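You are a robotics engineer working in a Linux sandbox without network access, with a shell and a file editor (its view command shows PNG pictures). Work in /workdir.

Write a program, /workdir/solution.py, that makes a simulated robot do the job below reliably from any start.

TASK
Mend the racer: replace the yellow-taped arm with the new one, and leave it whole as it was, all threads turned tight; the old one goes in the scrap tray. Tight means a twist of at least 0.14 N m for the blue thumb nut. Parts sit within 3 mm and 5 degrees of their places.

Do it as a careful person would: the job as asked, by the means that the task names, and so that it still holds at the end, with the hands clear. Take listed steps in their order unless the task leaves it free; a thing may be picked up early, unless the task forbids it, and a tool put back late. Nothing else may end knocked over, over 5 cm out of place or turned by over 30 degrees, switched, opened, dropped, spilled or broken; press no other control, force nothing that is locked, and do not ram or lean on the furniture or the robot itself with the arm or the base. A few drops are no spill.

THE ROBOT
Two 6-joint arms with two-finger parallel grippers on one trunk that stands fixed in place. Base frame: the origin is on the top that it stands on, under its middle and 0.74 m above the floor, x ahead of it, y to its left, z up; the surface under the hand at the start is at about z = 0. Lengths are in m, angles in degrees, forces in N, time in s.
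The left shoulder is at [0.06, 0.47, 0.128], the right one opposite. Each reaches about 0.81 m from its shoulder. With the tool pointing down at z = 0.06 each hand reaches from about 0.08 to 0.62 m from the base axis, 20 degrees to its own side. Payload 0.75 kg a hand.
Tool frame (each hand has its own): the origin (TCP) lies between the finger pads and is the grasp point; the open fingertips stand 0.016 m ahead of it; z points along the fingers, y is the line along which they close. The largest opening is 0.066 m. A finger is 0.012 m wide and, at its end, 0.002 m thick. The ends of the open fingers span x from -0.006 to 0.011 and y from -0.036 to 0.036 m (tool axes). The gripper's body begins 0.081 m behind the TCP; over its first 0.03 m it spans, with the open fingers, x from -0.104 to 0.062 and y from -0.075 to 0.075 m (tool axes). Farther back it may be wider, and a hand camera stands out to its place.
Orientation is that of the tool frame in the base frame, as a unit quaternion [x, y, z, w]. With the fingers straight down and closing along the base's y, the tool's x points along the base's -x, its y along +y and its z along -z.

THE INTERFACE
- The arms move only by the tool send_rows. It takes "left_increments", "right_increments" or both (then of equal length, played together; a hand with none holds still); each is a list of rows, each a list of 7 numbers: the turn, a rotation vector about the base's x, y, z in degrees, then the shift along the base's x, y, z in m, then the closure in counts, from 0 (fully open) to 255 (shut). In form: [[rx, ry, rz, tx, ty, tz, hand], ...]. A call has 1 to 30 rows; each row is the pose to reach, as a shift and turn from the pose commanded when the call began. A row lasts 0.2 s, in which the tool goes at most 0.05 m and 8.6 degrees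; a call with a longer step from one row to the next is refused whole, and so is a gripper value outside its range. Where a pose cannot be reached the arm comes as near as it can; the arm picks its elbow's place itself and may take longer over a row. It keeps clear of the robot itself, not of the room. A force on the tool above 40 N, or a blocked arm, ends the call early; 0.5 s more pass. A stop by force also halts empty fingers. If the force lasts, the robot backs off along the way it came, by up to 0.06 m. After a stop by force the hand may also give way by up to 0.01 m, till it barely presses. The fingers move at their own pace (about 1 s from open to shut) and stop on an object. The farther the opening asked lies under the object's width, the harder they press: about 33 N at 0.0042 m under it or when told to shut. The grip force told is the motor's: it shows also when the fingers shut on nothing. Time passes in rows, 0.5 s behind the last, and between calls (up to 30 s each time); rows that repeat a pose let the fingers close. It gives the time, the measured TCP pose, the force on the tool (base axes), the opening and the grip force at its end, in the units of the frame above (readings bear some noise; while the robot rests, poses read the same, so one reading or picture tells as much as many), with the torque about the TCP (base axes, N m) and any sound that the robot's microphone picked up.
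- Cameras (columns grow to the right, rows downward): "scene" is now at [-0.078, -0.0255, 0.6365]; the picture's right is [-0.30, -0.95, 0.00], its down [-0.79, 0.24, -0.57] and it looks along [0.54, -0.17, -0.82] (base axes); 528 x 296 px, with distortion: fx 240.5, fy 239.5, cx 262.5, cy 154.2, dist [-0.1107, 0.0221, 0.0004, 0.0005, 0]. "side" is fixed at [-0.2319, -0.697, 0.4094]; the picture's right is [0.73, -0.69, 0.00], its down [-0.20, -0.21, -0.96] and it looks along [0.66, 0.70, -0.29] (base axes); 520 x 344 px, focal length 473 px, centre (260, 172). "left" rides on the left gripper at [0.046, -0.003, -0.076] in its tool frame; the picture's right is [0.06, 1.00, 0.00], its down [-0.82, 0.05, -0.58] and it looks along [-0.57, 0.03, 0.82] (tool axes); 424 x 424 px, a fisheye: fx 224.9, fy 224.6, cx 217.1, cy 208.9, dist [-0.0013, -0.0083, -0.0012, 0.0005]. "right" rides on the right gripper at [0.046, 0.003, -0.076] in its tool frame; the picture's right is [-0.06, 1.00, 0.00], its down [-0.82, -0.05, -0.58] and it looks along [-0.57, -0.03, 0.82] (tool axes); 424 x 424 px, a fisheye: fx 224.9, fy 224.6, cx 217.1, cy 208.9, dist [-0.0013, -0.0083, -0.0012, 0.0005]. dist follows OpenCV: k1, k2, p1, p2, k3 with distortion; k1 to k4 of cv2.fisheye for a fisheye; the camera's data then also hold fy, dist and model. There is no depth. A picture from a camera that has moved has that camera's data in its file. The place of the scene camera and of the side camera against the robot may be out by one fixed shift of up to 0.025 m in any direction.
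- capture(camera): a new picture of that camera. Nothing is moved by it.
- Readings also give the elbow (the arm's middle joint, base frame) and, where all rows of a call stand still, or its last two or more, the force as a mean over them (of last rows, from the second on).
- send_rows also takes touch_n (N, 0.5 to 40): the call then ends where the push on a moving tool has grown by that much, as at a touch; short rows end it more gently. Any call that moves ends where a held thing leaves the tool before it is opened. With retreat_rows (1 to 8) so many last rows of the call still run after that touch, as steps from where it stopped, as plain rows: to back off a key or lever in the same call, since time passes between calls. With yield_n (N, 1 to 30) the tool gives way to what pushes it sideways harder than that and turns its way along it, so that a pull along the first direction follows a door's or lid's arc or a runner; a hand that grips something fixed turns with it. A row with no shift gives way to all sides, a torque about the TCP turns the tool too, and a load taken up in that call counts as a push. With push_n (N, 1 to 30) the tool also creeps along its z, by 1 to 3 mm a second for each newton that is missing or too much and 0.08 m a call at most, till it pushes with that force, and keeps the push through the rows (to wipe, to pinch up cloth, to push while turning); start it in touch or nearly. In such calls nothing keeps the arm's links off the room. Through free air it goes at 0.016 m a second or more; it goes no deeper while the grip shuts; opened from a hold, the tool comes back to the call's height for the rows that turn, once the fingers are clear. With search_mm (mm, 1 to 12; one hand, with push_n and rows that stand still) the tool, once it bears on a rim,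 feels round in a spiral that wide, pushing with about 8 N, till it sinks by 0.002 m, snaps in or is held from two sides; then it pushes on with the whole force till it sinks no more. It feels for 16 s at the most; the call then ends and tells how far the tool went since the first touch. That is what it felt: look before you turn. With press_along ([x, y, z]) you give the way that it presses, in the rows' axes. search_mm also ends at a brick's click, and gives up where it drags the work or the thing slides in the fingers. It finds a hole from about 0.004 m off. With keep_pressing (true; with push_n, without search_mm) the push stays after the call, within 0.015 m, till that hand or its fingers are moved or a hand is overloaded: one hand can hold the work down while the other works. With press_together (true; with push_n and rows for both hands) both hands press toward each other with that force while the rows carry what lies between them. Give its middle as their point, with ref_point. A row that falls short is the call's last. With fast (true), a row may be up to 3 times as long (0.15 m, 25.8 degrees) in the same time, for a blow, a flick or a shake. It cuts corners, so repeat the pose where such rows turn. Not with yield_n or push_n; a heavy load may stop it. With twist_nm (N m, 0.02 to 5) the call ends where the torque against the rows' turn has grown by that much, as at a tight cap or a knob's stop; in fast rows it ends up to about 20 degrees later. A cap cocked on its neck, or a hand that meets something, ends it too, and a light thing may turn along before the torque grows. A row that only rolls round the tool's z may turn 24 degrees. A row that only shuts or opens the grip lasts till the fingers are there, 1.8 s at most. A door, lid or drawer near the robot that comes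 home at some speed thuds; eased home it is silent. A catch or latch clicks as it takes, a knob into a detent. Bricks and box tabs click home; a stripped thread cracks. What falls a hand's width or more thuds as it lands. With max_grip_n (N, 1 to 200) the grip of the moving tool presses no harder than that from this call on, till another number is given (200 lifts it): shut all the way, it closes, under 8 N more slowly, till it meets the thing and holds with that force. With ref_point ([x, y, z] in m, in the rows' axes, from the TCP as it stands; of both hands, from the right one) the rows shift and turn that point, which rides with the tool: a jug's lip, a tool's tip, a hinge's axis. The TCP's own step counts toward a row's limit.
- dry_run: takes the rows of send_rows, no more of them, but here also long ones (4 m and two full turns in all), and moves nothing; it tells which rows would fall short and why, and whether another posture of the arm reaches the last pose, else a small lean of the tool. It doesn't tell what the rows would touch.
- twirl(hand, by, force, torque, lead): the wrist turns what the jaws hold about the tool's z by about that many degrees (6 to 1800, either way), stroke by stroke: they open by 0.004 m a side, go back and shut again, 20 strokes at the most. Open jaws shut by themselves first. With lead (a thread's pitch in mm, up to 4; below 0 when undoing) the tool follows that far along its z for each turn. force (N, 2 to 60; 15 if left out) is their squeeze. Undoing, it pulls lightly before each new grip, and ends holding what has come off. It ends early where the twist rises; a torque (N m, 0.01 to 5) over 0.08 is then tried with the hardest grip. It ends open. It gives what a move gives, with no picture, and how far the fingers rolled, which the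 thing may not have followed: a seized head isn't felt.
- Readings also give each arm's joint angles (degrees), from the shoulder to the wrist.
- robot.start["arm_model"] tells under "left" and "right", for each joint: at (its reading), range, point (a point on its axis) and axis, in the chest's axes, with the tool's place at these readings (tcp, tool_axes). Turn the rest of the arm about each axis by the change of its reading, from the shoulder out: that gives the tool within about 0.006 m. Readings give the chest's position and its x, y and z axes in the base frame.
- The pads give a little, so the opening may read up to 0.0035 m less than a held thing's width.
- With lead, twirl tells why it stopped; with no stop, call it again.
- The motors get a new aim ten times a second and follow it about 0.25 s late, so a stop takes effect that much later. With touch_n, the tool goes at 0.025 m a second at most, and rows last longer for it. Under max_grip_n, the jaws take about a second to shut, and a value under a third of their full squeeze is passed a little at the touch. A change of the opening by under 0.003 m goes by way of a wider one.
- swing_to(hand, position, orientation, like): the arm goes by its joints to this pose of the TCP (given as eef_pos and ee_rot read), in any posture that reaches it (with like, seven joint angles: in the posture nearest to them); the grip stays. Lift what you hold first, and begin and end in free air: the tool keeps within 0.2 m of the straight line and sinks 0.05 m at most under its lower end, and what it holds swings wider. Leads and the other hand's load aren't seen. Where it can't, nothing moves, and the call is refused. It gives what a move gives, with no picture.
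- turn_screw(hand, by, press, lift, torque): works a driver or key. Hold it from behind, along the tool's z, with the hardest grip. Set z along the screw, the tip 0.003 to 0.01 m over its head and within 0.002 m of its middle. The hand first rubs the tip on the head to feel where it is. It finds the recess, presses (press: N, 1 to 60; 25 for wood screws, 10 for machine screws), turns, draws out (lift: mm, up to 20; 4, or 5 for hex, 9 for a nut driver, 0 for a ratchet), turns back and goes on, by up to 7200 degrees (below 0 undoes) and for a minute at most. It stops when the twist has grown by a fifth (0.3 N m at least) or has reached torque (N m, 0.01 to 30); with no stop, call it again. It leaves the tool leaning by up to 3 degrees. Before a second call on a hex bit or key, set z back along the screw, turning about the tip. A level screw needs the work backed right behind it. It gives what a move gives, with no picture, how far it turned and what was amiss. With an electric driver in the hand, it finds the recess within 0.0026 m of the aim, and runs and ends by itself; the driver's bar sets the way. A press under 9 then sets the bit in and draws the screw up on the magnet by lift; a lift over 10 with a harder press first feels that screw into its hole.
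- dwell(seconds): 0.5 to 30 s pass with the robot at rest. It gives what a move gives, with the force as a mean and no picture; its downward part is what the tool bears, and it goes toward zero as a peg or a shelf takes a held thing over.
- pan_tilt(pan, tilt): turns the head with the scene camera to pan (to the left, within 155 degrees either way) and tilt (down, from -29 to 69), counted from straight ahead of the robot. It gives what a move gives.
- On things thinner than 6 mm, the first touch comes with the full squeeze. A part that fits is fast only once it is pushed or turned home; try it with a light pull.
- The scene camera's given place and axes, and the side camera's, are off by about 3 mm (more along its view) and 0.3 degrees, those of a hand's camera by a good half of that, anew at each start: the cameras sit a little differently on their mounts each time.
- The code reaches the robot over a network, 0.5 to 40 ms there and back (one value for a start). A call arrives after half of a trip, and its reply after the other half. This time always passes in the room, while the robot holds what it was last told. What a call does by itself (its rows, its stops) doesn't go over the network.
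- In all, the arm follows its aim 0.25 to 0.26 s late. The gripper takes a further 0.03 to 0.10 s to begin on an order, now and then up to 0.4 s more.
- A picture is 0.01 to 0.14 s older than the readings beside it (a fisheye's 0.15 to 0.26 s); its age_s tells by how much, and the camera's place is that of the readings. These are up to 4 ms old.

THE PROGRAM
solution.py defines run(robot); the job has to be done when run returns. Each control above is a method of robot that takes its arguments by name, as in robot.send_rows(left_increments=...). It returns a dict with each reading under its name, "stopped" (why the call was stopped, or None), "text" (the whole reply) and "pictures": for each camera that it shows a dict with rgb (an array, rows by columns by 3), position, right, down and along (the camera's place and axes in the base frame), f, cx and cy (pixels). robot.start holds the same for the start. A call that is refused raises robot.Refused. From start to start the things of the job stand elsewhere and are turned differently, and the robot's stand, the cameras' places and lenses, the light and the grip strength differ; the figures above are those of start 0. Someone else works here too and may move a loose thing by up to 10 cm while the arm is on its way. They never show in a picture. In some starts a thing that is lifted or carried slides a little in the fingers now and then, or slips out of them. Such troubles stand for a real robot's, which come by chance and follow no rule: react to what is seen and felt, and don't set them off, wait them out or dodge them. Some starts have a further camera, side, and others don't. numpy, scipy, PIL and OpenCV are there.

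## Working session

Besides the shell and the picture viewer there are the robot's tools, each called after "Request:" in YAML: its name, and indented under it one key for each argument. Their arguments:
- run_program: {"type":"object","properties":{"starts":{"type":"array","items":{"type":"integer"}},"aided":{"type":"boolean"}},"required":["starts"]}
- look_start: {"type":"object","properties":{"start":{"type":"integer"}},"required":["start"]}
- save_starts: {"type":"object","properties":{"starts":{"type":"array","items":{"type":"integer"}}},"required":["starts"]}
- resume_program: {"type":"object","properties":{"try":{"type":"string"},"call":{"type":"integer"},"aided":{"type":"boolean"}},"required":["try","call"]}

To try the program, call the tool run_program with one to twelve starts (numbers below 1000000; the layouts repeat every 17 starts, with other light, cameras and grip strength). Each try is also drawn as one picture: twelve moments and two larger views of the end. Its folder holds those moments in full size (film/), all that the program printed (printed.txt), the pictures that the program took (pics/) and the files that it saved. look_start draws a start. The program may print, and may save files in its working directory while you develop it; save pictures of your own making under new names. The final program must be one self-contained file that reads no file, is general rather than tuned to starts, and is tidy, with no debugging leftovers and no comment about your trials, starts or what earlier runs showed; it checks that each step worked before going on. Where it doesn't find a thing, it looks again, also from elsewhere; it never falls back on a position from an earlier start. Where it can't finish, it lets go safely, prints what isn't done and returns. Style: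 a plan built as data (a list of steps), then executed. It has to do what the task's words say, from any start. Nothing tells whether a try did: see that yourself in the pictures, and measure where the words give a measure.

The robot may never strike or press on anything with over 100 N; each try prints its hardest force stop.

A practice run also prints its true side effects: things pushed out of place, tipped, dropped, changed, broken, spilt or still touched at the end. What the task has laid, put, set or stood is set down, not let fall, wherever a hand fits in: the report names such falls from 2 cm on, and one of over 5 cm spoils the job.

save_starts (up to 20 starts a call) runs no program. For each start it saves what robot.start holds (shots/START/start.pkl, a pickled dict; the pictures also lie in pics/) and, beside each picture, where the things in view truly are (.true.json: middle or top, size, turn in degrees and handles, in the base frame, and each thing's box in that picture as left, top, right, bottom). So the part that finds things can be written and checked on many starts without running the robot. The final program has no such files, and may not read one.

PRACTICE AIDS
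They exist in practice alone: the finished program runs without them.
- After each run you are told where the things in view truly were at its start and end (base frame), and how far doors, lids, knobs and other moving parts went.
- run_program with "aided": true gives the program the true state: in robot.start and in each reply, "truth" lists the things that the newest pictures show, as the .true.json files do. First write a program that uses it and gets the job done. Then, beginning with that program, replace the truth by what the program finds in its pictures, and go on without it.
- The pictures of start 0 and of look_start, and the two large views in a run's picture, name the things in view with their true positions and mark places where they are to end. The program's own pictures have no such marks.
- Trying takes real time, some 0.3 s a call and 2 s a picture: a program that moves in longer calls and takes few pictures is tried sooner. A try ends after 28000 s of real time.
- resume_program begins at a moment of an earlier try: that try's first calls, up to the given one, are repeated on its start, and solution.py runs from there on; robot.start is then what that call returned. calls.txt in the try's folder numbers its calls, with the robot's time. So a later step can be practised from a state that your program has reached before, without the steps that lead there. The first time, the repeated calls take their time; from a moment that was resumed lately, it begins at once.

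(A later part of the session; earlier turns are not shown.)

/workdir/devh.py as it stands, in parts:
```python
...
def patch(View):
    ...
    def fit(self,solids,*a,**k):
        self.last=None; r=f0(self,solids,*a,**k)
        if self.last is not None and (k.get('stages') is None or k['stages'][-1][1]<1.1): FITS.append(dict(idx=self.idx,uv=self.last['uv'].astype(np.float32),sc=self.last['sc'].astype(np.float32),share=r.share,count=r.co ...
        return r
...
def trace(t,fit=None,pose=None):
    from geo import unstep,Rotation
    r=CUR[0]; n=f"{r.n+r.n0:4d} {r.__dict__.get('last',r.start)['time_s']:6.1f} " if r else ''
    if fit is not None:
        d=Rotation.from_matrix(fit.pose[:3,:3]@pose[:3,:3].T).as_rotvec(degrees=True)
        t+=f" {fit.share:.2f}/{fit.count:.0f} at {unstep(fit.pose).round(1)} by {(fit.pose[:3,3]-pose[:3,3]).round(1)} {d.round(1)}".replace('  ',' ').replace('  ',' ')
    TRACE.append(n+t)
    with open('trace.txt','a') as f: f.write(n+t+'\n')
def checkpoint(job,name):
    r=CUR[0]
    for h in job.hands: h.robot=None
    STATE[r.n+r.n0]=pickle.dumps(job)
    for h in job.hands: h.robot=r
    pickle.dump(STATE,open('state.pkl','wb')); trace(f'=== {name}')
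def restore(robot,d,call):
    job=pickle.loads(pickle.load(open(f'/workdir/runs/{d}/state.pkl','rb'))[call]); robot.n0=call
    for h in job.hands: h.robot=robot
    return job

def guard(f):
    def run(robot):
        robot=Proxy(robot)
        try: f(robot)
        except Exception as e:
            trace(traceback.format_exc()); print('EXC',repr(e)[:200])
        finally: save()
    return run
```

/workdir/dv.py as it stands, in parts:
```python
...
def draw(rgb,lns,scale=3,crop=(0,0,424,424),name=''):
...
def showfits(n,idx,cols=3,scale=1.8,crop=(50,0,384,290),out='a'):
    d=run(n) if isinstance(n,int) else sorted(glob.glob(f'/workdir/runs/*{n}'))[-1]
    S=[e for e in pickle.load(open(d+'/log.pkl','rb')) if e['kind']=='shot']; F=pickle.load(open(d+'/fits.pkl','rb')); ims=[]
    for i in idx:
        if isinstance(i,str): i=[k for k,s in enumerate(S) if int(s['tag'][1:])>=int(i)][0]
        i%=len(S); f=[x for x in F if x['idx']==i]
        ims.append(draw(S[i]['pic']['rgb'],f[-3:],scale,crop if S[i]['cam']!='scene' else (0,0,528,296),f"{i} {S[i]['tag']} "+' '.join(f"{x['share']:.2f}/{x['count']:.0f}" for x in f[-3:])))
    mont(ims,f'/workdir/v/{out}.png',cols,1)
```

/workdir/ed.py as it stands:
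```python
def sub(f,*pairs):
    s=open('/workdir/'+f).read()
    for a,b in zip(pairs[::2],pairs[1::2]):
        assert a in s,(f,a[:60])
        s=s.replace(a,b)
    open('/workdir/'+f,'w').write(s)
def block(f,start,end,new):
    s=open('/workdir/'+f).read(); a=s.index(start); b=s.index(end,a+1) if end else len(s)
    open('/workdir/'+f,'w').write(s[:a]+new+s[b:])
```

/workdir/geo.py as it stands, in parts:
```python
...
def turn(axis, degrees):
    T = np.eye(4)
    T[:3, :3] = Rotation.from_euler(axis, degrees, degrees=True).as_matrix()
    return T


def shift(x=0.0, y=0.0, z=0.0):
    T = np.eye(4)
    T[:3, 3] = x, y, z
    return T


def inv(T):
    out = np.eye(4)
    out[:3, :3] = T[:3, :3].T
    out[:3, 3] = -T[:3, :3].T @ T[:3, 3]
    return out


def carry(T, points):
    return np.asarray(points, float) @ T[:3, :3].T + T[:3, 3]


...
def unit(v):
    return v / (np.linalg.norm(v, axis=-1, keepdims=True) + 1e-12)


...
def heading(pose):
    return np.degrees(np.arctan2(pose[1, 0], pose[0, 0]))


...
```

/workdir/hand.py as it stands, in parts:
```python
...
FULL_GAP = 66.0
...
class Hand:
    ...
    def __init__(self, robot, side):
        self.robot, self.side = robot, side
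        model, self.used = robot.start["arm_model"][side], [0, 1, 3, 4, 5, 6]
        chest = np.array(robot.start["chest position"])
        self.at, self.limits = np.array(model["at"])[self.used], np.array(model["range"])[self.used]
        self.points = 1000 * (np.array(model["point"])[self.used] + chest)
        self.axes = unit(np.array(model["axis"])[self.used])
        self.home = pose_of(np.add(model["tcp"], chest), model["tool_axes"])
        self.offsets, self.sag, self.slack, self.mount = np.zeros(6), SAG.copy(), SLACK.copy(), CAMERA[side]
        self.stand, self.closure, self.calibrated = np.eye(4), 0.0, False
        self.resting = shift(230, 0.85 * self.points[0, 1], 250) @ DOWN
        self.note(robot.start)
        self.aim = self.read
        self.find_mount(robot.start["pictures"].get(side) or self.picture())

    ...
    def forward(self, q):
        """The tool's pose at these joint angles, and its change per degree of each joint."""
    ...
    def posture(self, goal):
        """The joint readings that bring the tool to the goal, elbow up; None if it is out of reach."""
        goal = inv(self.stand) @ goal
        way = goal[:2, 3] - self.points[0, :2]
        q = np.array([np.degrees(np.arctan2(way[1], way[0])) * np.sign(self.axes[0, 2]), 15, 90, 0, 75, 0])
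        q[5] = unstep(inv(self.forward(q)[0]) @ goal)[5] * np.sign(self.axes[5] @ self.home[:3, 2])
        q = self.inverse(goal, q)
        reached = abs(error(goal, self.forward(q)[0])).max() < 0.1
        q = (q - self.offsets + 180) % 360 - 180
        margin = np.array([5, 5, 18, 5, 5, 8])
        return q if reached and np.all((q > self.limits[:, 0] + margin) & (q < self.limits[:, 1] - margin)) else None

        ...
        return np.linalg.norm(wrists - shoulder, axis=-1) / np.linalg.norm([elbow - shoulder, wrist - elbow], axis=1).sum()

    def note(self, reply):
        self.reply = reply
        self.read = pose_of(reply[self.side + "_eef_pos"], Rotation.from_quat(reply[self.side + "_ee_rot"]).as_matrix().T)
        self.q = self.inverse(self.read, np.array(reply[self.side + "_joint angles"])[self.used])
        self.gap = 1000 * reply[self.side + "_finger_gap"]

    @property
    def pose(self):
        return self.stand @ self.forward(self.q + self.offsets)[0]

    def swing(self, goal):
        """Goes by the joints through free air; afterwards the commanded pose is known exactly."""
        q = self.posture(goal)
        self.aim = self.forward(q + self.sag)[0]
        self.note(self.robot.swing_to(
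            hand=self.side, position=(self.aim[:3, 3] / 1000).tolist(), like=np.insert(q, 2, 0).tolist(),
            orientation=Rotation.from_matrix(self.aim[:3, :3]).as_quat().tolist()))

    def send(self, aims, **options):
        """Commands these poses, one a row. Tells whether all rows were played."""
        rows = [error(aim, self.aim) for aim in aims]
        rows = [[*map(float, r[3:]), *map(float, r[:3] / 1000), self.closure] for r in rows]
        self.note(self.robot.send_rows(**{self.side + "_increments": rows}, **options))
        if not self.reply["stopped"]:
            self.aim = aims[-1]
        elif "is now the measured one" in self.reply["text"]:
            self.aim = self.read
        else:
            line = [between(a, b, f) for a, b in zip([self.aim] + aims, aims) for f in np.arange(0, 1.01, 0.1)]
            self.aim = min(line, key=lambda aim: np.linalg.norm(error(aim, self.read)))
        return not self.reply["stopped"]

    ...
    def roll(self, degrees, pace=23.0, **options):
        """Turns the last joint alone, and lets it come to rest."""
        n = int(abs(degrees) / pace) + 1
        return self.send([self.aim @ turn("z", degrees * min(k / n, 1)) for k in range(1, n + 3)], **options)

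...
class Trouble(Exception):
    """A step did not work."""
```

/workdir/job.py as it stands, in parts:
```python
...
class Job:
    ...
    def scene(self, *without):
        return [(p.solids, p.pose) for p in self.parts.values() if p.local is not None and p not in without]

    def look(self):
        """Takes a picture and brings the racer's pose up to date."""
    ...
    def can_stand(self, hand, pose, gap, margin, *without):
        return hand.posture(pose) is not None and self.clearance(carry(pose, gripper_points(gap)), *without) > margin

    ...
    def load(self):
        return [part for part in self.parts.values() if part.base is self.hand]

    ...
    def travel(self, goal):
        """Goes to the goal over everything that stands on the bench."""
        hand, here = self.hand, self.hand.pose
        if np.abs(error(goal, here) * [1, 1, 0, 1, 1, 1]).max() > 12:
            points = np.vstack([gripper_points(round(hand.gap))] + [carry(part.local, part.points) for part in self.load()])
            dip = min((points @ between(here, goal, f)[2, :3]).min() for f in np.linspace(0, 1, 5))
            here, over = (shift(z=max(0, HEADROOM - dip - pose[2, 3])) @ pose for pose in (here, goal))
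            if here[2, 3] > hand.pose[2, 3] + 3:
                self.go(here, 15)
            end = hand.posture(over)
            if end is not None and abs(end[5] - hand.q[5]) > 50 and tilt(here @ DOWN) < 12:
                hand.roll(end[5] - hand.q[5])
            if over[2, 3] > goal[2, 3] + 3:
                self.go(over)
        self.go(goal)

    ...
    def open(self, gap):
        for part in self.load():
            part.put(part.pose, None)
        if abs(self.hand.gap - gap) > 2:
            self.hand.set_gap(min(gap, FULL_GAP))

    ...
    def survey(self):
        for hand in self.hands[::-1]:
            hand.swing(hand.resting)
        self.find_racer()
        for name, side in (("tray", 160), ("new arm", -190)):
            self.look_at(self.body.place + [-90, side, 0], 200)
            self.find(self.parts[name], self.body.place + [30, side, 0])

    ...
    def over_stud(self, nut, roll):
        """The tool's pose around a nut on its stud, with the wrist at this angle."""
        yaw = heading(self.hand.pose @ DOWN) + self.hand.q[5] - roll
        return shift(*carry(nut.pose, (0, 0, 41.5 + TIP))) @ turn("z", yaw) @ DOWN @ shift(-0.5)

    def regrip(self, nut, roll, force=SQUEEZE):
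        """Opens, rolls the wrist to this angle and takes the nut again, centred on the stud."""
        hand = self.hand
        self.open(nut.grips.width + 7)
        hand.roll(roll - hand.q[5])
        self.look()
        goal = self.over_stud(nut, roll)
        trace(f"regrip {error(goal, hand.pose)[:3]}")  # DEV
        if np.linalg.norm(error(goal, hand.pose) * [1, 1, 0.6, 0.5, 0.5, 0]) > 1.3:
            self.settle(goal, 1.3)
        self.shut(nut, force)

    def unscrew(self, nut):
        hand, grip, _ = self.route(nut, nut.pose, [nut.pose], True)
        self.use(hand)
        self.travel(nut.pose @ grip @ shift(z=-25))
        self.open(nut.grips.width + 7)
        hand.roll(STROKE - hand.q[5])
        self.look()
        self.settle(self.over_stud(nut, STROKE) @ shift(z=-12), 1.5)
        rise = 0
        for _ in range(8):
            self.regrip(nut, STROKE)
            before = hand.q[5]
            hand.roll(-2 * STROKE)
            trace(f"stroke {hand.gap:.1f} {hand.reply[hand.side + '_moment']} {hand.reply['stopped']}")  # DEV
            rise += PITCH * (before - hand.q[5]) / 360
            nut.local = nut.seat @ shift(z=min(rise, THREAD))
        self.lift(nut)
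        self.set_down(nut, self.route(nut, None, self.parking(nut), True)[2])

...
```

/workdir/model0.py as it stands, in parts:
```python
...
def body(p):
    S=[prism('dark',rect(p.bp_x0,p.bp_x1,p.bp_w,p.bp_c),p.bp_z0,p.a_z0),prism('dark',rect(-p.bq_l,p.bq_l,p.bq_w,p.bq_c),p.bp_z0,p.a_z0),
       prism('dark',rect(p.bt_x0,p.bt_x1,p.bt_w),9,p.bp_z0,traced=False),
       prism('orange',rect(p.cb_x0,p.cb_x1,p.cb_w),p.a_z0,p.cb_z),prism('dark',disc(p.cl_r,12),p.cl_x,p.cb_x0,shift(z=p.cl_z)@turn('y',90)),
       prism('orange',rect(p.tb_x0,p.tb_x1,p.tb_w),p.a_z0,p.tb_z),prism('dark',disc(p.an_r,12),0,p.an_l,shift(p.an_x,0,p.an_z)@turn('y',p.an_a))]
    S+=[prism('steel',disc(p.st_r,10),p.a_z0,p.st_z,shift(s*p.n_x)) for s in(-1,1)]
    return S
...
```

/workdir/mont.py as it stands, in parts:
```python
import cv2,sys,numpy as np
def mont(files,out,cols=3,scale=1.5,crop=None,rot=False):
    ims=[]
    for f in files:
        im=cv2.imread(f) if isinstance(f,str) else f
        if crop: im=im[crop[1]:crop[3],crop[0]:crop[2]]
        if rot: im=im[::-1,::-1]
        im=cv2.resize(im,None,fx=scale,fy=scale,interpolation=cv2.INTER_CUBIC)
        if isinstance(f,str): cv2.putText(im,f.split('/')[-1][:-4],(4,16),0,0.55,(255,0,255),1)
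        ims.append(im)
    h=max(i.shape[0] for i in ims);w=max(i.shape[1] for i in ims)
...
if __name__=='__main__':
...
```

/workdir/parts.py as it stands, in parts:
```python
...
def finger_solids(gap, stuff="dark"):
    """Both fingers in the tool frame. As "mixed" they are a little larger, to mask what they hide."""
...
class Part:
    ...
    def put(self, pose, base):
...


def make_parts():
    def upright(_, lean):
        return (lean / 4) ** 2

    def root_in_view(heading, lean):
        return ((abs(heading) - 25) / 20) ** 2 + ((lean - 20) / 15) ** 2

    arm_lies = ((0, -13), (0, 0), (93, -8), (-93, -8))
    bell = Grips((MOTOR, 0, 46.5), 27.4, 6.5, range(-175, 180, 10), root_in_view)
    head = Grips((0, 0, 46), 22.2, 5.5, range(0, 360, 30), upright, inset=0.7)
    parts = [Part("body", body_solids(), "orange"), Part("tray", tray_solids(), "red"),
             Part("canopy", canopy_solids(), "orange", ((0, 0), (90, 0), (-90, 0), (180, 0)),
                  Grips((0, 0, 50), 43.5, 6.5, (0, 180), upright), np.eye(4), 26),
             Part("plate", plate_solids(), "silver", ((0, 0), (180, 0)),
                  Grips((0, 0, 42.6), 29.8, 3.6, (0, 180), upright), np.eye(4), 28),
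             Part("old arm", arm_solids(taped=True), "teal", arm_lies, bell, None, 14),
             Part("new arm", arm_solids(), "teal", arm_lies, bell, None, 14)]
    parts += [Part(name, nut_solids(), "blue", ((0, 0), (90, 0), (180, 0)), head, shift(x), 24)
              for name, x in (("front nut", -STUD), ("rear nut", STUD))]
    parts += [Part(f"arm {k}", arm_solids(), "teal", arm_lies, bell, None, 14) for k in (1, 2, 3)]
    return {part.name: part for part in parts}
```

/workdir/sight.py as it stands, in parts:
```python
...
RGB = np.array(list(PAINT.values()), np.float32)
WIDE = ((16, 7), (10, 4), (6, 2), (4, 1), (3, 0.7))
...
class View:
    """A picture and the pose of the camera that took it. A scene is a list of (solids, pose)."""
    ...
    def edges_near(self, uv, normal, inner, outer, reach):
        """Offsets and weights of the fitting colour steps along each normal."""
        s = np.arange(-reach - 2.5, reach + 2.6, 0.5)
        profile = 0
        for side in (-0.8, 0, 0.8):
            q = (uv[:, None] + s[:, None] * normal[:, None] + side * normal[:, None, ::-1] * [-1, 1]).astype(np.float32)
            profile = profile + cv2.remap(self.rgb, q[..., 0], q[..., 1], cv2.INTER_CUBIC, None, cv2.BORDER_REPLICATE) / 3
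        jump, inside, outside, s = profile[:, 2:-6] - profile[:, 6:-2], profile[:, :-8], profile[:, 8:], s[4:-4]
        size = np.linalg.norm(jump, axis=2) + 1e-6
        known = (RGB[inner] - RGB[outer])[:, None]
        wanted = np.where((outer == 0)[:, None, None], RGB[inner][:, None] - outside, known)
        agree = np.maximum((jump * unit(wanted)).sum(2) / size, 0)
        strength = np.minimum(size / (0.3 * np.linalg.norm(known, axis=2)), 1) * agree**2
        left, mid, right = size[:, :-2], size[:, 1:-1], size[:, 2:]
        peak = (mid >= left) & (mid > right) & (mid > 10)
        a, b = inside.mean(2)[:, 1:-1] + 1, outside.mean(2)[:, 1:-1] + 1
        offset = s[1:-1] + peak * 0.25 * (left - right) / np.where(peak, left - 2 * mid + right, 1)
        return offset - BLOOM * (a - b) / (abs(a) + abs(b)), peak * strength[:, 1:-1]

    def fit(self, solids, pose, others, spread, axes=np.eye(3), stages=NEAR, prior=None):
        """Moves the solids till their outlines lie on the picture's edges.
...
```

View /workdir/v/a.png

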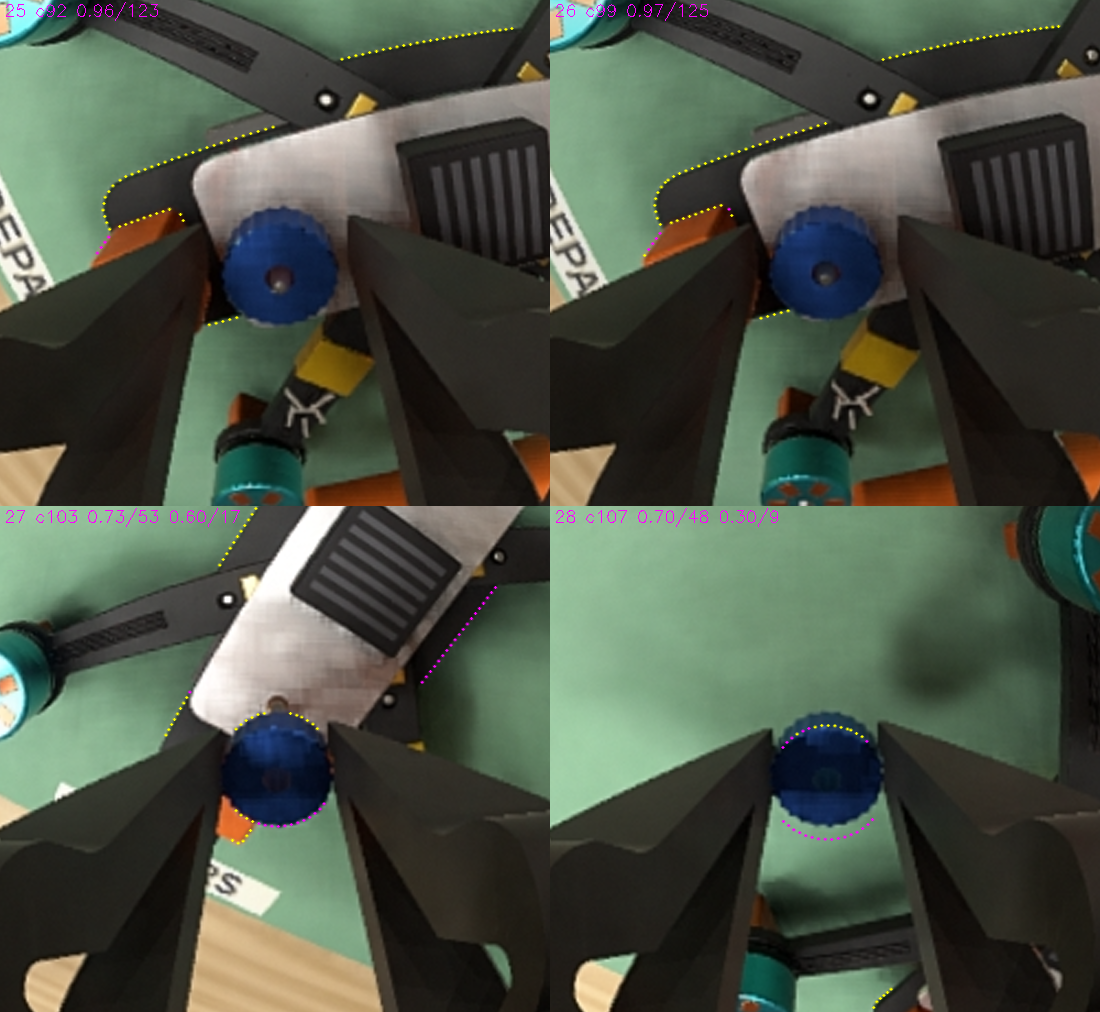

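```bash
cd /workdir && python - <<'E'
import pickle,numpy as np,fake
from job import *
np.set_printoptions(precision=2,suppress=True,linewidth=180)
j=fake.job(14)
for h in j.hands: print(h.side,h.axes[5]@h.home[:3,2],h.axes[0],h.limits.T)
L=pickle.load(open('runs/014_start14/log.pkl','rb'))
for e in L[-12:]:
    if e['kind']=='send_rows' and 'left_increments' in e['k']: r=e['k']['left_increments']; print(e['n'],len(r),np.array(r[-1]),e['o']['left_joint angles'])
print(L[-1]['o']['text'][:900])
E
grep -v spot runs/014_start14/trace.txt | cut -c1-170 | head -32
```

```text
right 0.9999997018982566 [0. 0. 1.] [[-175. -104.    2. -175. -105. -175.]
 [ 175.   70.  178.  175.  126.  175.]]
left -0.9999996993473215 [ 0.  0. -1.] [[-175. -104.    2. -175. -105. -175.]
 [ 175.   70.  178.  175.  126.  175.]]
33 6 [-1.67  0.69 71.27  0.    0.    0.    0.  ] [22.5, -33.6, 0.0, 115.7, 0.1, 97.4, 93.1]
34 30 [   3.01   -2.43 -179.88    0.1    -0.4    -0.09    0.  ] [59.7, 42.1, 0.0, 39.1, 0.1, 99.1, -48.3]
35 3 [-0.26 -0.14  0.47  0.    0.    0.    0.  ] [59.7, 42.2, 0.0, 38.7, 0.1, 99.4, -48.5]
37 8 [   1.62   -2.78 -127.25    0.      0.      0.      0.  ] [59.7, 42.2, 0.0, 38.7, 0.0, 98.9, -175.1]
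38 30 [ -13.85  -10.4  -167.64    0.03    0.04   -0.02    0.  ] [50.5, 40.1, 0.0, 49.5, 11.4, 93.6, 5.9]
39 17 [12.74 14.03 73.93  0.01  0.01 -0.01  0.  ] [46.6, 39.5, 0.0, 53.5, 16.4, 91.4, 78.6]
41 12 [12.65 -8.12 40.34 -0.04 -0.01 -0.01  0.  ] [55.7, 33.3, 0.0, 64.3, 1.5, 83.0, 128.0]
43 9 [  1.65   3.91 138.41   0.     0.     0.     0.  ] [55.7, 33.3, 0.0, 64.3, 1.5, 83.4, 174.7]
time_s: 94.3
left_eef_pos: [0.3419, 0.0472, 0.1065]
left_ee_rot: [0.863, -0.505, -0.015, 0.008]
left_force: [0.5, -0.1, -1.5]
left_moment: [-0.03, 0.02, 0.0]
left_finger_gap: 0.0662
left_grip_force: 0.0
left_joint angles: [55.7, 33.3, 0.0, 64.3, 1.5, 83.4, 174.7]
left_elbow: [0.1796, 0.2919, 0.3446]
left hand out of reach, approached as far as the arm can: row 3 (row 3: joint 6 at its end (1 is at the shoulder); short by 0.001 m and 12.0 degrees)
right_eef_pos: [0.2245, -0.3896, 0.2469]
right_ee_rot: [-0.019, 0.999, 0.035, 0.01]
right_force: [0.0, -0.3, -0.2]
right_moment: [0.03, 0.02, 0.01]
right_finger_gap: 0.0659
right_grip_force: 0.0
right_joint angles: [22.5, -35.0, 0.0, 117.7, 3.3, 94.9, 20.7]
right_elbow: [-0.0555, -0.5163, 0.4089]
left joints allow a turn about the tool's z of: [350.0, 0.0]
chest position: [0.0, 0.0001, 0.128]
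chest axes: [[1.0, 0.0, 0.0], [0.0, 1.0, 0.0], [0.0, 
   6   13.0 cal [0.48, 0.85, 0.46, 0.8] 0.85/570 at [318.4 35.1 1.7 2.9 2.1 2.1] by [ 7.9 -6.6 -8.9] [-0.9 0.1 -0. ]
   6   13.0   x [  0.    -0.18   0.42  -3.11   1.21  -0.51  -0.     0.    -0.     0.02  -0.01  -0.   330.96  17.38  -0.02   2.41] cost 0.9
   9   19.6 cal [0.89] 0.89/680 at [333. 21.9 -0.2 -0.3 0.5 2.5] by [ 2.1 4.6 -0.2] [-0.3 0.5 0.1]
   9   19.6   x [ -0.     0.9   -1.54  -3.56   2.45   2.89   0.04   0.26   0.03  -0.14  -0.14   0.02 333.71  19.2   -0.05  -1.14] cost 4.6
  11   23.3 cal [0.85] 0.85/611 at [332.9 16.4 0.8 -0.7 -0.1 -1. ] by [-0.8 -2.8 0.8] [-0.7 -0. 0.1]
  11   23.3   x [ -0.     1.74  -3.11  -3.37   2.9    1.24   0.38   0.09   0.07   0.07   0.04   0.01 334.43  22.13   0.21   0.53] cost 14.4
  14   28.0 cal [0.8] 0.80/623 at [336.1 23.6 0.7 0. -0.2 0.7] by [1.7 1.5 0.5] [ 0. -0.2 0.2]
  14   28.0   x [  0.     1.34  -2.24  -3.33   2.42   1.19   0.54   0.16  -0.03   0.03   0.07   0.01 334.18  21.65  -0.21   0.66] cost 23.6
  17   32.7 cal [0.89] 0.89/640 at [334.2 22.5 0.7 0.3 -0.3 0.8] by [0. 0.9 0.9] [ 0.3 -0.3 0.1]
  17   32.7   x [ -0.     1.14  -1.86  -3.36   2.34   1.77   0.43   0.14  -0.06   0.07   0.01   0.01 333.82  20.75  -0.18   0.11] cost 27.5
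  18   32.7 tape [np.float32(0.0), np.float32(0.0), np.float32(1.0), np.float32(0.0)]
  21   38.4 body 0.60/22 at [333.8 24.8 0. 0. -0. 0.1] by [0. 4.1 0. ] [ 0. -0. -0.]
  23   41.7 body 0.90/47 at [336.8 20.9 0.2 0. -0. -0.1] by [3. 0.1 0.2] [ 0. -0. -0.2]
  25   45.9 body 0.00/0 at [333.8 20.7 0. 0. 0. 0.1] by [0. 0. 0.] [0. 0. 0.]
  27   51.9 body 0.54/29 at [333.2 15.4 -0.3 0. 0. -0.1] by [-0.6 -5.4 -0.3] [ 0. 0. -0.2]
  29   55.3 body 0.75/34 at [334.9 25.2 0.2 -0. 0. -0.5] by [1.1 4.5 0.2] [-0. 0. -0.6]
  31   59.1 body 0.46/9 at [333.7 21.4 0.1 -0. 0. -0.1] by [-0.1 0.7 0.1] [-0. 0. -0.2]
  31   59.1 === surveyed
  36   74.5 cal [0.93, 0.92, 0.82, 0.82] 0.93/580 at [325.7 26.6 1.9 -0.2 1.7 0.9] by [-8.2 5.9 1.9] [-0.2 1.7 0.8]
  36   74.5   x [ -0.     0.31  -0.2   -1.59  -0.82   0.01  -0.    -0.     0.    -0.01   0.    -0.   336.8   26.85   0.02   1.13] cost 0.3
  40   89.3 cal [0.92] 0.92/677 at [338. 26.5 -1. -0.3 -0.2 1.3] by [ 1.1 -0.3 -1. ] [-0.3 -0.2 0.2]
  40   89.3   x [ -0.     0.36  -0.37  -1.48  -0.49  -0.12   0.11   0.1    0.03  -0.23  -0.04   0.   336.37  27.39   0.05   1.02] cost 2.1
  42   92.7 cal [0.92] 0.92/693 at [336.9 27.1 0.3 -0.3 -0.2 1. ] by [ 0.5 -0.3 0.2] [-0.3 -0.2 -0.1]
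  42   92.7   x [  0.     0.34  -0.33  -1.43  -0.36  -0.75   0.11  -0.02   0.01  -0.3   -0.12   0.   335.8   28.03   0.1    0.36] cost 3.3
  43   94.3 ! send_rows ['left hand out of reach, approached as far as the arm can: row 3 (row 3: joint 6 at its end (1 is at the shoulder); short by 0.001 m and 12.0 deg
  43   94.3 Traceback (most recent call last):
  File "/workdir/devh.py", line 57, in run
    try: f(robot)
         ~^^^^^^^
  File "solution.py", line 13, in run
    j.park(P['canopy']); devh.checkpoint(j,'canopy')
    ~~~~~~^^^^^^^^^^^^^
```

```bash
cd /workdir && cat > e1.py <<'E'
from ed import *
block('sight.py','        known = (RGB[inner] - RGB[outer])','        left, mid, right','''        paint, ground = RGB[inner][:, None], RGB[outer][:, None]
        shade = np.clip((inside * paint).sum(2, keepdims=True) / (paint**2).sum(2, keepdims=True), 0.4, 1)
        wanted = shade * paint - np.where((outer == 0)[:, None, None], outside, np.maximum(shade, 0.7) * ground)
        agree = np.maximum((jump * unit(wanted)).sum(2) / size, 0)
        hues = np.linalg.norm(unit(paint) - unit(ground), axis=2)
        unlike = np.where(hues > 0.3, np.minimum(np.linalg.norm(unit(paint) - unit(outside), axis=2) / (0.4 * hues + 1e-6), 1), 1)
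        strength = np.minimum(size / (0.3 * np.linalg.norm(paint - ground, axis=2)), 1) * (agree * unlike) ** 2
''')
sub('hand.py','''        self.stand, self.closure''','''        self.sense = np.sign(self.axes[5] @ self.home[:3, 2])
        self.stand, self.closure''','''[5] * np.sign(self.axes[5] @ self.home[:3, 2])''','''[5] * self.sense''',
'''    def swing(self''','''    @property
    def wrist(self):
        """How far the last joint has rolled the tool about its z."""
        return self.sense * self.q[5]

    def swing(self''',
'''        if not self.reply["stopped"]:
            self.aim = aims[-1]
''','''        if "out of reach" in self.reply["text"]:
            self.aim = self.forward(self.q + self.sag)[0]
            raise Trouble("the arm fell short")
        if not self.reply["stopped"]:
            self.aim = aims[-1]
''')
sub('job.py','hand.roll(end[5] - hand.q[5])','hand.roll(hand.sense * end[5] - hand.wrist)','self.hand.q[5] - roll','self.hand.wrist - roll','hand.roll(roll - hand.q[5])','hand.roll(roll - hand.wrist)','STROKE - hand.q[5]','STROKE - hand.wrist','before = hand.q[5]','before = hand.wrist','before - hand.q[5]','before - hand.wrist')
sub('devh.py',"eye=self.eye,n=len(solids))","eye=self.eye,n=len(solids),args=(solids,a,k))")
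E
python e1.py; cat > t10.py <<'E'
import pickle,sys,numpy as np
from job import *
from dv import draw,mont
np.set_printoptions(precision=2,suppress=True,linewidth=180)
d='runs/014_start0'; S=[e for e in pickle.load(open(d+'/log.pkl','rb')) if e['kind']=='shot']; F=pickle.load(open(d+'/fits.pkl','rb'))
St=pickle.load(open(d+'/state.pkl','rb')); j=pickle.loads(St[sorted(St)[-1]]); print(sorted(St)); nut=j.parts['front nut']; ims=[]
for i in (27,28):
    f=[x for x in F if x['idx']==i]; v=View(S[i]['pic'],f[0]['eye']); tool=v.eye@inv(j.hand.mount); j.body.put(f[0]['pose'],None)
    if i==27: local=inv(tool)@f[1]['pose']
    for dx in (0,1.5,-1.5):
        r=v.fit(nut.solids,tool@shift(dx)@local,j.scene(nut)+[(finger_solids(21,'mixed'),tool)],[2,.5,.5,1,1,1],tool[:3,:3],WIDE)
        print(i,round(r.share,2),round(r.count),carry(inv(tool)@r.pose,(0,0,46)))
    ims.append(draw(S[i]['pic']['rgb'],[v.last],4,(160,120,270,240)))
mont(ims,'v/a.png',2,1)
E
python t10.py
```

```text
[31, 50]
27 1.0 27 [-0.61  0.1  13.78]
27 1.0 27 [-0.58  0.1  13.75]
27 1.0 27 [-0.63  0.1  13.82]
28 1.0 31 [-0.63  0.09 13.78]
28 1.0 32 [-0.6   0.1  13.74]
28 1.0 31 [-0.65  0.09 13.81]
```

View /workdir/v/a.png

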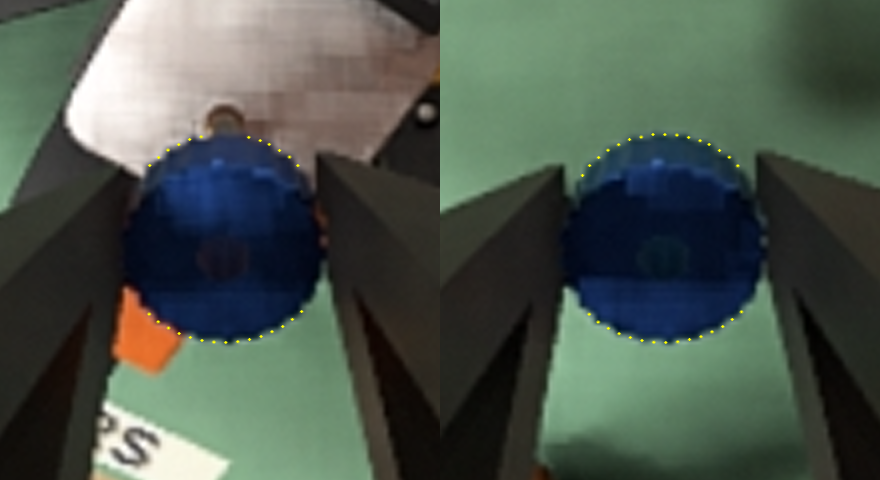

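```bash
cd /workdir && cat t7.py | head -30; python - <<'E'
from ed import *
block('devh.py','def checkpoint','def guard','''def key(o): return f"{o['time_s']:.1f}_"+'_'.join(f'{v:.3f}' for v in list(o['right_eef_pos'])+list(o['left_eef_pos']))
def checkpoint(job,name,k=None):
    r=CUR[0]; o=r.dwell(seconds=0.5)
    for h in job.hands: h.robot=None
    STATE[r.n+r.n0]=s=pickle.dumps(job)
    for h in job.hands: h.robot=r
    pickle.dump(STATE,open('state.pkl','wb')); trace(f'=== {name}')
    try: os.makedirs('/workdir/ckpt',exist_ok=True); pickle.dump((s,r.n+r.n0,k),open(f'/workdir/ckpt/{key(o)}.pkl','wb'))
    except Exception as e: trace(repr(e))
    pickle.dump((s,r.n+r.n0,k),open(f'ck_{key(o)}.pkl','wb'))
def restore(robot):
    import glob
    if robot.start['time_s']<1: return None,0
    f=sorted(glob.glob(f'/workdir/runs/*/ck_{key(robot.start)}.pkl'))[-1]
    s,robot.n0,k=pickle.load(open(f,'rb')); job=pickle.loads(s)
    for h in job.hands: h.robot=robot
    import parts
    for n,p in parts.make_parts().items():
        q=job.parts[n]
        for a,v in p.__dict__.items():
            if a not in ('base','local','sure','seat') or a not in q.__dict__: setattr(q,a,v)
    return job,k

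''')
sub('devh.py','''    try: os.makedirs('/workdir/ckpt',exist_ok=True); pickle.dump((s,r.n+r.n0,k),open(f'/workdir/ckpt/{key(o)}.pkl','wb'))
    except Exception as e: trace(repr(e))
''','')
E
cat > solution.py <<'E'
import sys; sys.path.insert(0,'/workdir')
from job import *
import devh
devh.patch(View)
def around(j,T,z,views):
    for yaw,lean,d in views:
        goal=shift(*T[:2,3],z)@turn('z',heading(j.body.pose)+yaw)@turn('y',lean)@DOWN@shift(0,0,-d)
        if j.can_stand(j.hand,goal,FULL_GAP,3): j.travel(goal); j.look(); trace(f'view {yaw} {lean} {d}')
def views(j,_):
    P=j.parts
    j.open(66)
    around(j,j.body.pose@P['old arm'].seat@shift(30),30,[(0,0,52),(45,0,52),(90,0,52),(135,0,52),(-45,0,52),(45,25,45),(90,-15,52),(135,25,50)])
    around(j,P['plate'].pose,12,[(0,0,40),(90,0,40),(45,25,35),(135,25,35)])
PLAN=[(lambda j,_:j.survey(),'body'),(Job.park,'canopy'),(Job.unscrew,'front nut'),(Job.unscrew,'rear nut'),(Job.park,'plate'),(Job.scrap,'old arm'),(views,'body')]
@devh.guard
def run(robot):
    j,k0=devh.restore(robot); j=j or Job(robot)
    for k,(f,n) in list(enumerate(PLAN))[k0:]:
        f(j,j.parts[n]); devh.checkpoint(j,f'{f.__name__} {n}',k+1)
E
timeout 500 python t7.py 2>&1 | tail -20
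```

```text
from hand import *
from dv import *
import sys,json,time
S=starts(); ims=[]
class R: pass
racer=body_solids()+canopy_solids()+[s for a in SLOTS for s in arm_solids(False,turn('z',a))]
arm=arm_solids()
rests=[resting(arm,0,-13),shift(z=0),resting(arm,93,-8),resting(arm,-93,-8)]
for k in map(int,sys.argv[1:]):
    r=R(); r.start=S[k]; h=Hand(r,'right'); t0=time.time()
    v=View(S[k]['pictures']['right'],h.pose@h.mount)
    ok=lambda p:(p[:,0]>60)&(p[:,0]<530)&(abs(p[:,1])<600)
    G=v.guesses(racer,'orange',[np.eye(4)],[h.fingers()],ok); t1=time.time()
    F=[(v.fit(racer,p,[h.fingers()],[20,20,15,5,5,10],stages=WIDE),v.last) for s,p in G]
    if not F: print(k,'none'); continue
    f,l=max(F,key=lambda f:f[0].count); D=f.pose
    G2=v.guesses(arm,'teal',[shift(z=D[2,3])@x for x in rests],[h.fingers(),(racer,D)],ok); t2=time.time()
    F2=[(v.fit(arm,p,[h.fingers(),(racer,D)],[10,10,12,10,10,10],stages=WIDE),v.last) for s,p in G2]
    print(k,[(round(float(s),2),round(float(x[0].share),2),int(x[0].count)) for (s,_),x in zip(G,F)],unstep(D).round(),'|',[(round(float(s),2),round(float(x[0].share),2),int(x[0].count)) for (s,_),x in zip(G2,F2)],f'{t1-t0:.1f} {time.time()-t1:.1f}')
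    L=[l]+([max(F2,key=lambda f:f[0].count*f[0].share)[1]] if F2 else [])
    ims.append(draw(v.rgb,L,1.0,(0,0,424,260),str(k)))
mont(ims,'v/a.png',4,1)
Traceback (most recent call last):
  File "/workdir/t7.py", line 22, in <module>
    mont(ims,'v/a.png',4,1)
    ~~~~^^^^^^^^^^^^^^^^^^^
  File "/workdir/mont.py", line 11, in mont
    h=max(i.shape[0] for i in ims);w=max(i.shape[1] for i in ims)
ValueError: max() iterable argument is empty
```

```bash
cd /workdir && timeout 500 python t7.py 0 1 2 3 5 8 11 12 2>&1 | cut -c1-220
```

```text
0 [(0.69, 0.81, 250), (0.64, 0.88, 260), (0.49, 0.54, 174), (0.43, 0.81, 255)] [ 313. -110.    6.    3.    3.    1.] | [(0.44, 0.95, 43), (0.33, 0.77, 30), (0.31, 0.96, 41), (0.31, 0.7, 33)] 1.1 0.9
1 [(0.43, 0.17, 44), (0.41, 0.16, 32), (0.41, 0.15, 36), (0.4, 0.17, 30)] [ 534. -315.   -2.   -3.  -11.  100.] | [(0.63, 0.83, 65), (0.58, 0.97, 52), (0.58, 0.83, 66), (0.5, 0.97, 54)] 1.1 2.3
2 [(0.67, 0.69, 249), (0.62, 0.75, 259), (0.57, 0.44, 170), (0.49, 0.75, 262)] [336. -93. -12.  -3.   0.  -1.] | [(0.75, 0.68, 50), (0.68, 0.89, 64), (0.67, 0.62, 47), (0.65, 0.36, 24)] 1.1 1.0
3 [(0.64, 0.75, 240), (0.62, 0.82, 266), (0.51, 0.47, 161), (0.51, 0.53, 172)] [ 325. -127.    1.    0.    0.    2.] | [(0.55, 0.98, 61), (0.39, 0.97, 61), (0.36, 0.46, 24), (0.21, 0.46, 26)] 0.9 1.3
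5 [(0.51, 0.83, 197), (0.47, 0.77, 187), (0.39, 0.77, 177), (0.37, 0.83, 196)] [ 351. -127.   -2.   -2.   -4.    1.] | [(0.26, 0.96, 28), (0.17, 0.49, 12)] 1.1 0.7
8 [(0.5, 0.79, 204), (0.48, 0.85, 198), (0.39, 0.81, 209), (0.36, 0.29, 74)] [ 330. -184.   -3.    0.   -2. -179.] | [] 1.0 0.7
11 [(0.43, 0.71, 228), (0.41, 0.77, 255), (0.41, 0.77, 254), (0.38, 0.35, 125)] [327. -92. -11.  -3.  -1.   3.] | [(0.3, 0.87, 70), (0.24, 0.52, 38)] 1.1 1.1
12 [(0.53, 0.47, 159), (0.5, 0.72, 246), (0.49, 0.74, 234), (0.46, 0.76, 236)] [ 333. -145.   -8.    2.   -5. -176.] | [(0.6, 0.91, 48), (0.55, 0.89, 40), (0.36, 0.46, 22), (0.32, 0.9, 39)] 1.1 1.1
```

Request:
run_program:
  starts: [0,14]
  aided: true

```text
start 0: the program ran to its end; ended at 357 s after 210 calls; force stops 0; side effects: rq cracked is still touched; picture: runs/015_start0/film.png
truly, at the start (base frame, m): arm middle [0.377, -0.172, 0.038], turned -45.0 degrees; arm middle [0.377, -0.077, 0.038], turned 45.0 degrees; arm middle [0.283, -0.078, 0.038], turned 135.0 degrees; arm middle [0.386, -0.367, 0.03], turned 39.0 degrees; silver clamp plate middle [0.33, -0.125, 0.041], turned -90.0 degrees; orange canopy middle [0.33, -0.125, 0.051], turned -90.0 degrees; yellow-taped arm middle [0.283, -0.172, 0.038], turned -135.0 degrees; scrap top [0.42, 0.08, 0.013], turned -90.0 degrees; scrap tray middle [0.42, 0.08, 0.023], turned -90.0 degrees; racer body middle [0.334, -0.125, 0.034], turned -90.0 degrees; green repair board middle [0.33, -0.125, 0.014], turned -90.0 degrees; racer leaflet middle [0.608, -0.134, 0.133], turned -91.0 degrees; landing pad middle [0.366, 0.37, 0.001], its own corners [[0.208, 0.537, 0.001], [0.205, 0.21, 0.001], [0.535, 0.212, 0.001], [0.425, 0.393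, 0.001]], 88% lying open; grey wire reel middle [0.699, 0.265, 0.377], turned 90.0 degrees
truly, at the end (base frame, m): arm middle [0.377, -0.173, 0.038], turned -45.0 degrees; arm middle [0.377, -0.078, 0.038], turned 45.0 degrees; arm middle [0.282, -0.078, 0.038], turned 135.0 degrees; arm middle [0.386, -0.367, 0.03], turned 39.0 degrees; silver clamp plate middle [0.259, -0.353, 0.016], turned -90.0 degrees; blue thumb nut middle [0.332, -0.033, 0.016], turned -57.0 degrees; blue thumb nut middle [0.272, 0.006, 0.016], turned -56.0 degrees; orange canopy middle [0.319, -0.272, 0.023], turned -90.0 degrees; yellow-taped arm middle [0.281, -0.174, 0.105], turned -135.0 degrees; scrap top [0.42, 0.08, 0.013], turned -90.0 degrees; racer body middle [0.334, -0.125, 0.034], turned -90.0 degrees; green repair board middle [0.33, -0.125, 0.014], turned -90.0 degrees; landing pad middle [0.366, 0.37, 0.001], its own corners [[0.208, 0.537, 0.001], [0.205, 0.21, 0.001], [0.535, 0.212, 0.001], [0.425, 0.393, 0.001]], 88% lying open; scrap tray middle [0.42, 0.08, 0.023], turned -90.0 degrees; racer leaflet middle [0.608, -0.134, 0.133], turned -91.0 degrees
EXC Trouble('a pose is out of reach')

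start 14: the program ran to its end; ended at 468 s after 276 calls; force stops 0; side effects: none; picture: runs/015_start14/film.png
truly, at the start (base frame, m): arm middle [0.377, -0.022, 0.038], turned -45.0 degrees; arm middle [0.377, 0.073, 0.038], turned 45.0 degrees; arm middle [0.283, 0.072, 0.038], turned 135.0 degrees; arm middle [0.379, -0.155, 0.03], turned 95.0 degrees; silver clamp plate middle [0.33, 0.025, 0.041], turned -90.0 degrees; orange canopy middle [0.33, 0.025, 0.051], turned -90.0 degrees; yellow-taped arm middle [0.283, -0.022, 0.038], turned -135.0 degrees; scrap top [0.42, 0.23, 0.013], turned -90.0 degrees; scrap tray middle [0.42, 0.23, 0.023], turned -90.0 degrees; racer body middle [0.334, 0.025, 0.034], turned -90.0 degrees; green repair board middle [0.33, 0.025, 0.014], turned -90.0 degrees; racer leaflet middle [0.608, 0.08, 0.133], turned -89.0 degrees; landing pad middle [0.366, 0.52, 0.001], its own corners [[0.208, 0.687, 0.001], [0.205, 0.36, 0.001], [0.535, 0.362, 0.001], [0.425, 0.543, 0.001]], 88% lying open; grey wire reel middle [0.699, 0.415, 0.377], turned 90.0 degrees
truly, at the end (base frame, m): arm middle [0.376, -0.022, 0.038], turned -45.0 degrees; arm middle [0.377, 0.073, 0.038], turned 44.0 degrees; arm middle [0.282, 0.073, 0.038], turned 135.0 degrees; arm middle [0.379, -0.155, 0.03], turned 95.0 degrees; silver clamp plate middle [0.28, -0.173, 0.016], turned -89.0 degrees; blue thumb nut middle [0.332, 0.248, 0.016], turned -51.0 degrees; blue thumb nut middle [0.273, 0.244, 0.016], turned -57.0 degrees; orange canopy middle [0.274, 0.165, 0.023], turned -90.0 degrees; yellow-taped arm middle [0.422, 0.229, 0.034], turned -106.0 degrees; scrap top [0.42, 0.23, 0.013], turned -90.0 degrees;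 racer body middle [0.334, 0.026, 0.034], turned -90.0 degrees; green repair board middle [0.33, 0.025, 0.014], turned -90.0 degrees; scrap tray middle [0.42, 0.23, 0.023], turned -90.0 degrees; racer leaflet middle [0.608, 0.08, 0.133], turned -89.0 degrees
EXC Trouble('a pose is out of reach')
```

```bash
cd /workdir; for s in 0 14; do grep -v 'spot\|regrip\|stroke\|body\|\^\|~~\| cal \|  x \[' runs/015_start$s/trace.txt | cut -c1-150 | tail -n +8 | tail -28; echo; done; python -c "
from dv import *
showfits('015_start14',[-6,-5,-4,-3,-2,-1],3,1.5,(70,0,360,290))"
```

```text
 176  306.1 === unscrew rear nut
 181  314.5 plate 1.00/349 at [ 335.6 -133.5 -0.3 0.1 0.2 -1. ] by [-0.3 -0.1 -0.2] [0.1 0.1 0.1]
 183  316.4 plate 1.00/413 at [ 334.2 -134.9 -0. -0.2 0.3 -1.1] by [ 0. -0.1 0.3] [-0.3 0.1 -0. ]
 187  322.1 plate 1.00/390 at [ 336. -133.8 27.1 0.4 0. -1.3] by [1.5 1. 0.4] [ 0.7 -0.3 -0.1]
 191  329.1 plate 0.98/400 at [ 262.1 -358.7 0.4 0.2 -0.4 -1. ] by [ 0.1 0.1 -0.1] [ 0. -0. 0.1]
 197  336.5 plate 1.00/388 at [ 260.3 -359.3 -25.8 0.  0.2 -1.5] by [-0. -0.4 -0.2] [-0.1 0.4 -0.1]
 198  337.7 === park plate
 198  337.7 scrap right [ 254.19 -208.66   54.14   39.24   10.04 -146.72] [ 417.83   13.19   58.01   30.92   18.37 -115.41]
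 203  346.7 old arm 0.95/128 at [ 334.1 -133.9 -0.2 -0.5 0.1 -136.1] by [-0.5 0.3 -0.1] [-0. 0.4 0.5]
 205  348.7 old arm 0.88/140 at [ 334.1 -132.7 0.1 -0.5 0.3 -136. ] by [ 0.1 -0.1 0.1] [ 0.1 -0. -0.2]
 209  354.2 old arm 0.83/140 at [ 335.6 -132.3 16.8 -0.3 0.2 -135.2] by [-0.7 0.1 0.6] [-0.1 0.3 0.4]
 210  356.7 Traceback (most recent call last):
  File "/workdir/devh.py", line 67, in run
    try: f(robot)
  File "solution.py", line 19, in run
    f(j,j.parts[n]); devh.checkpoint(j,f'{f.__name__} {n}',k+1)
  File "/workdir/job.py", line 398, in scrap
    self.set_down(part, goal)
  File "/workdir/job.py", line 321, in set_down
    self.travel(shift(z=25) @ goal @ inv(part.local))
  File "/workdir/job.py", line 274, in travel
    self.go(over)
  File "/workdir/job.py", line 258, in go
    if not self.hand.move(goal, pace, **options):
  File "/workdir/hand.py", line 136, in move
    raise Trouble("a pose is out of reach")
hand.Trouble: a pose is out of reach


 229  397.9 old arm 0.76/108 at [ 333.8 17.6 0.4 0.4 0.2 -136.8] by [ 0.2 -0.6 1.4] [ 0.4 -0.2 0.2]
 233  402.2 old arm 0.84/143 at [ 333.5 16.4 0.4 -0.5 -0.2 -137. ] by [-0.5 -0.5 0. ] [-0.6 0.5 0. ]
 237  407.4 old arm 0.90/144 at [ 333. 18.1 12.9 -0.  0.5 -136.6] by [-0.6 1. 0.8] [ 0.3 -0.2 0.5]
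 241  415.0 old arm 0.89/184 at [ 441. 274.9 8.2 -11.8 -9.1 -103.8] by [0.1 0. 0.1] [ 0.1 0.2 -0.3]
 246  421.5 old arm 0.92/162 at [ 448.7 272.1 -19. -12.3 -9.6 -107.6] by [ 7.2 -2.6 -1.4] [-0.2 -0.1 -3.8]
 247  422.7 === scrap old arm
 252  433.2 view 0 0 52
 256  438.9 view 45 0 52
 260  444.2 view 90 0 52
 265  452.2 view 135 0 52
 270  458.9 view -45 0 52
 275  466.1 view 45 25 45
 276  467.8 Traceback (most recent call last):
  File "/workdir/devh.py", line 67, in run
    try: f(robot)
  File "solution.py", line 19, in run
    f(j,j.parts[n]); devh.checkpoint(j,f'{f.__name__} {n}',k+1)
  File "solution.py", line 12, in views
  File "solution.py", line 8, in around
    if j.can_stand(j.hand,goal,FULL_GAP,3): j.travel(goal); j.look(); trace(f'view {yaw} {lean} {d}')
  File "/workdir/job.py", line 274, in travel
    self.go(over)
  File "/workdir/job.py", line 258, in go
    if not self.hand.move(goal, pace, **options):
  File "/workdir/hand.py", line 136, in move
    raise Trouble("a pose is out of reach")
hand.Trouble: a pose is out of reach
```

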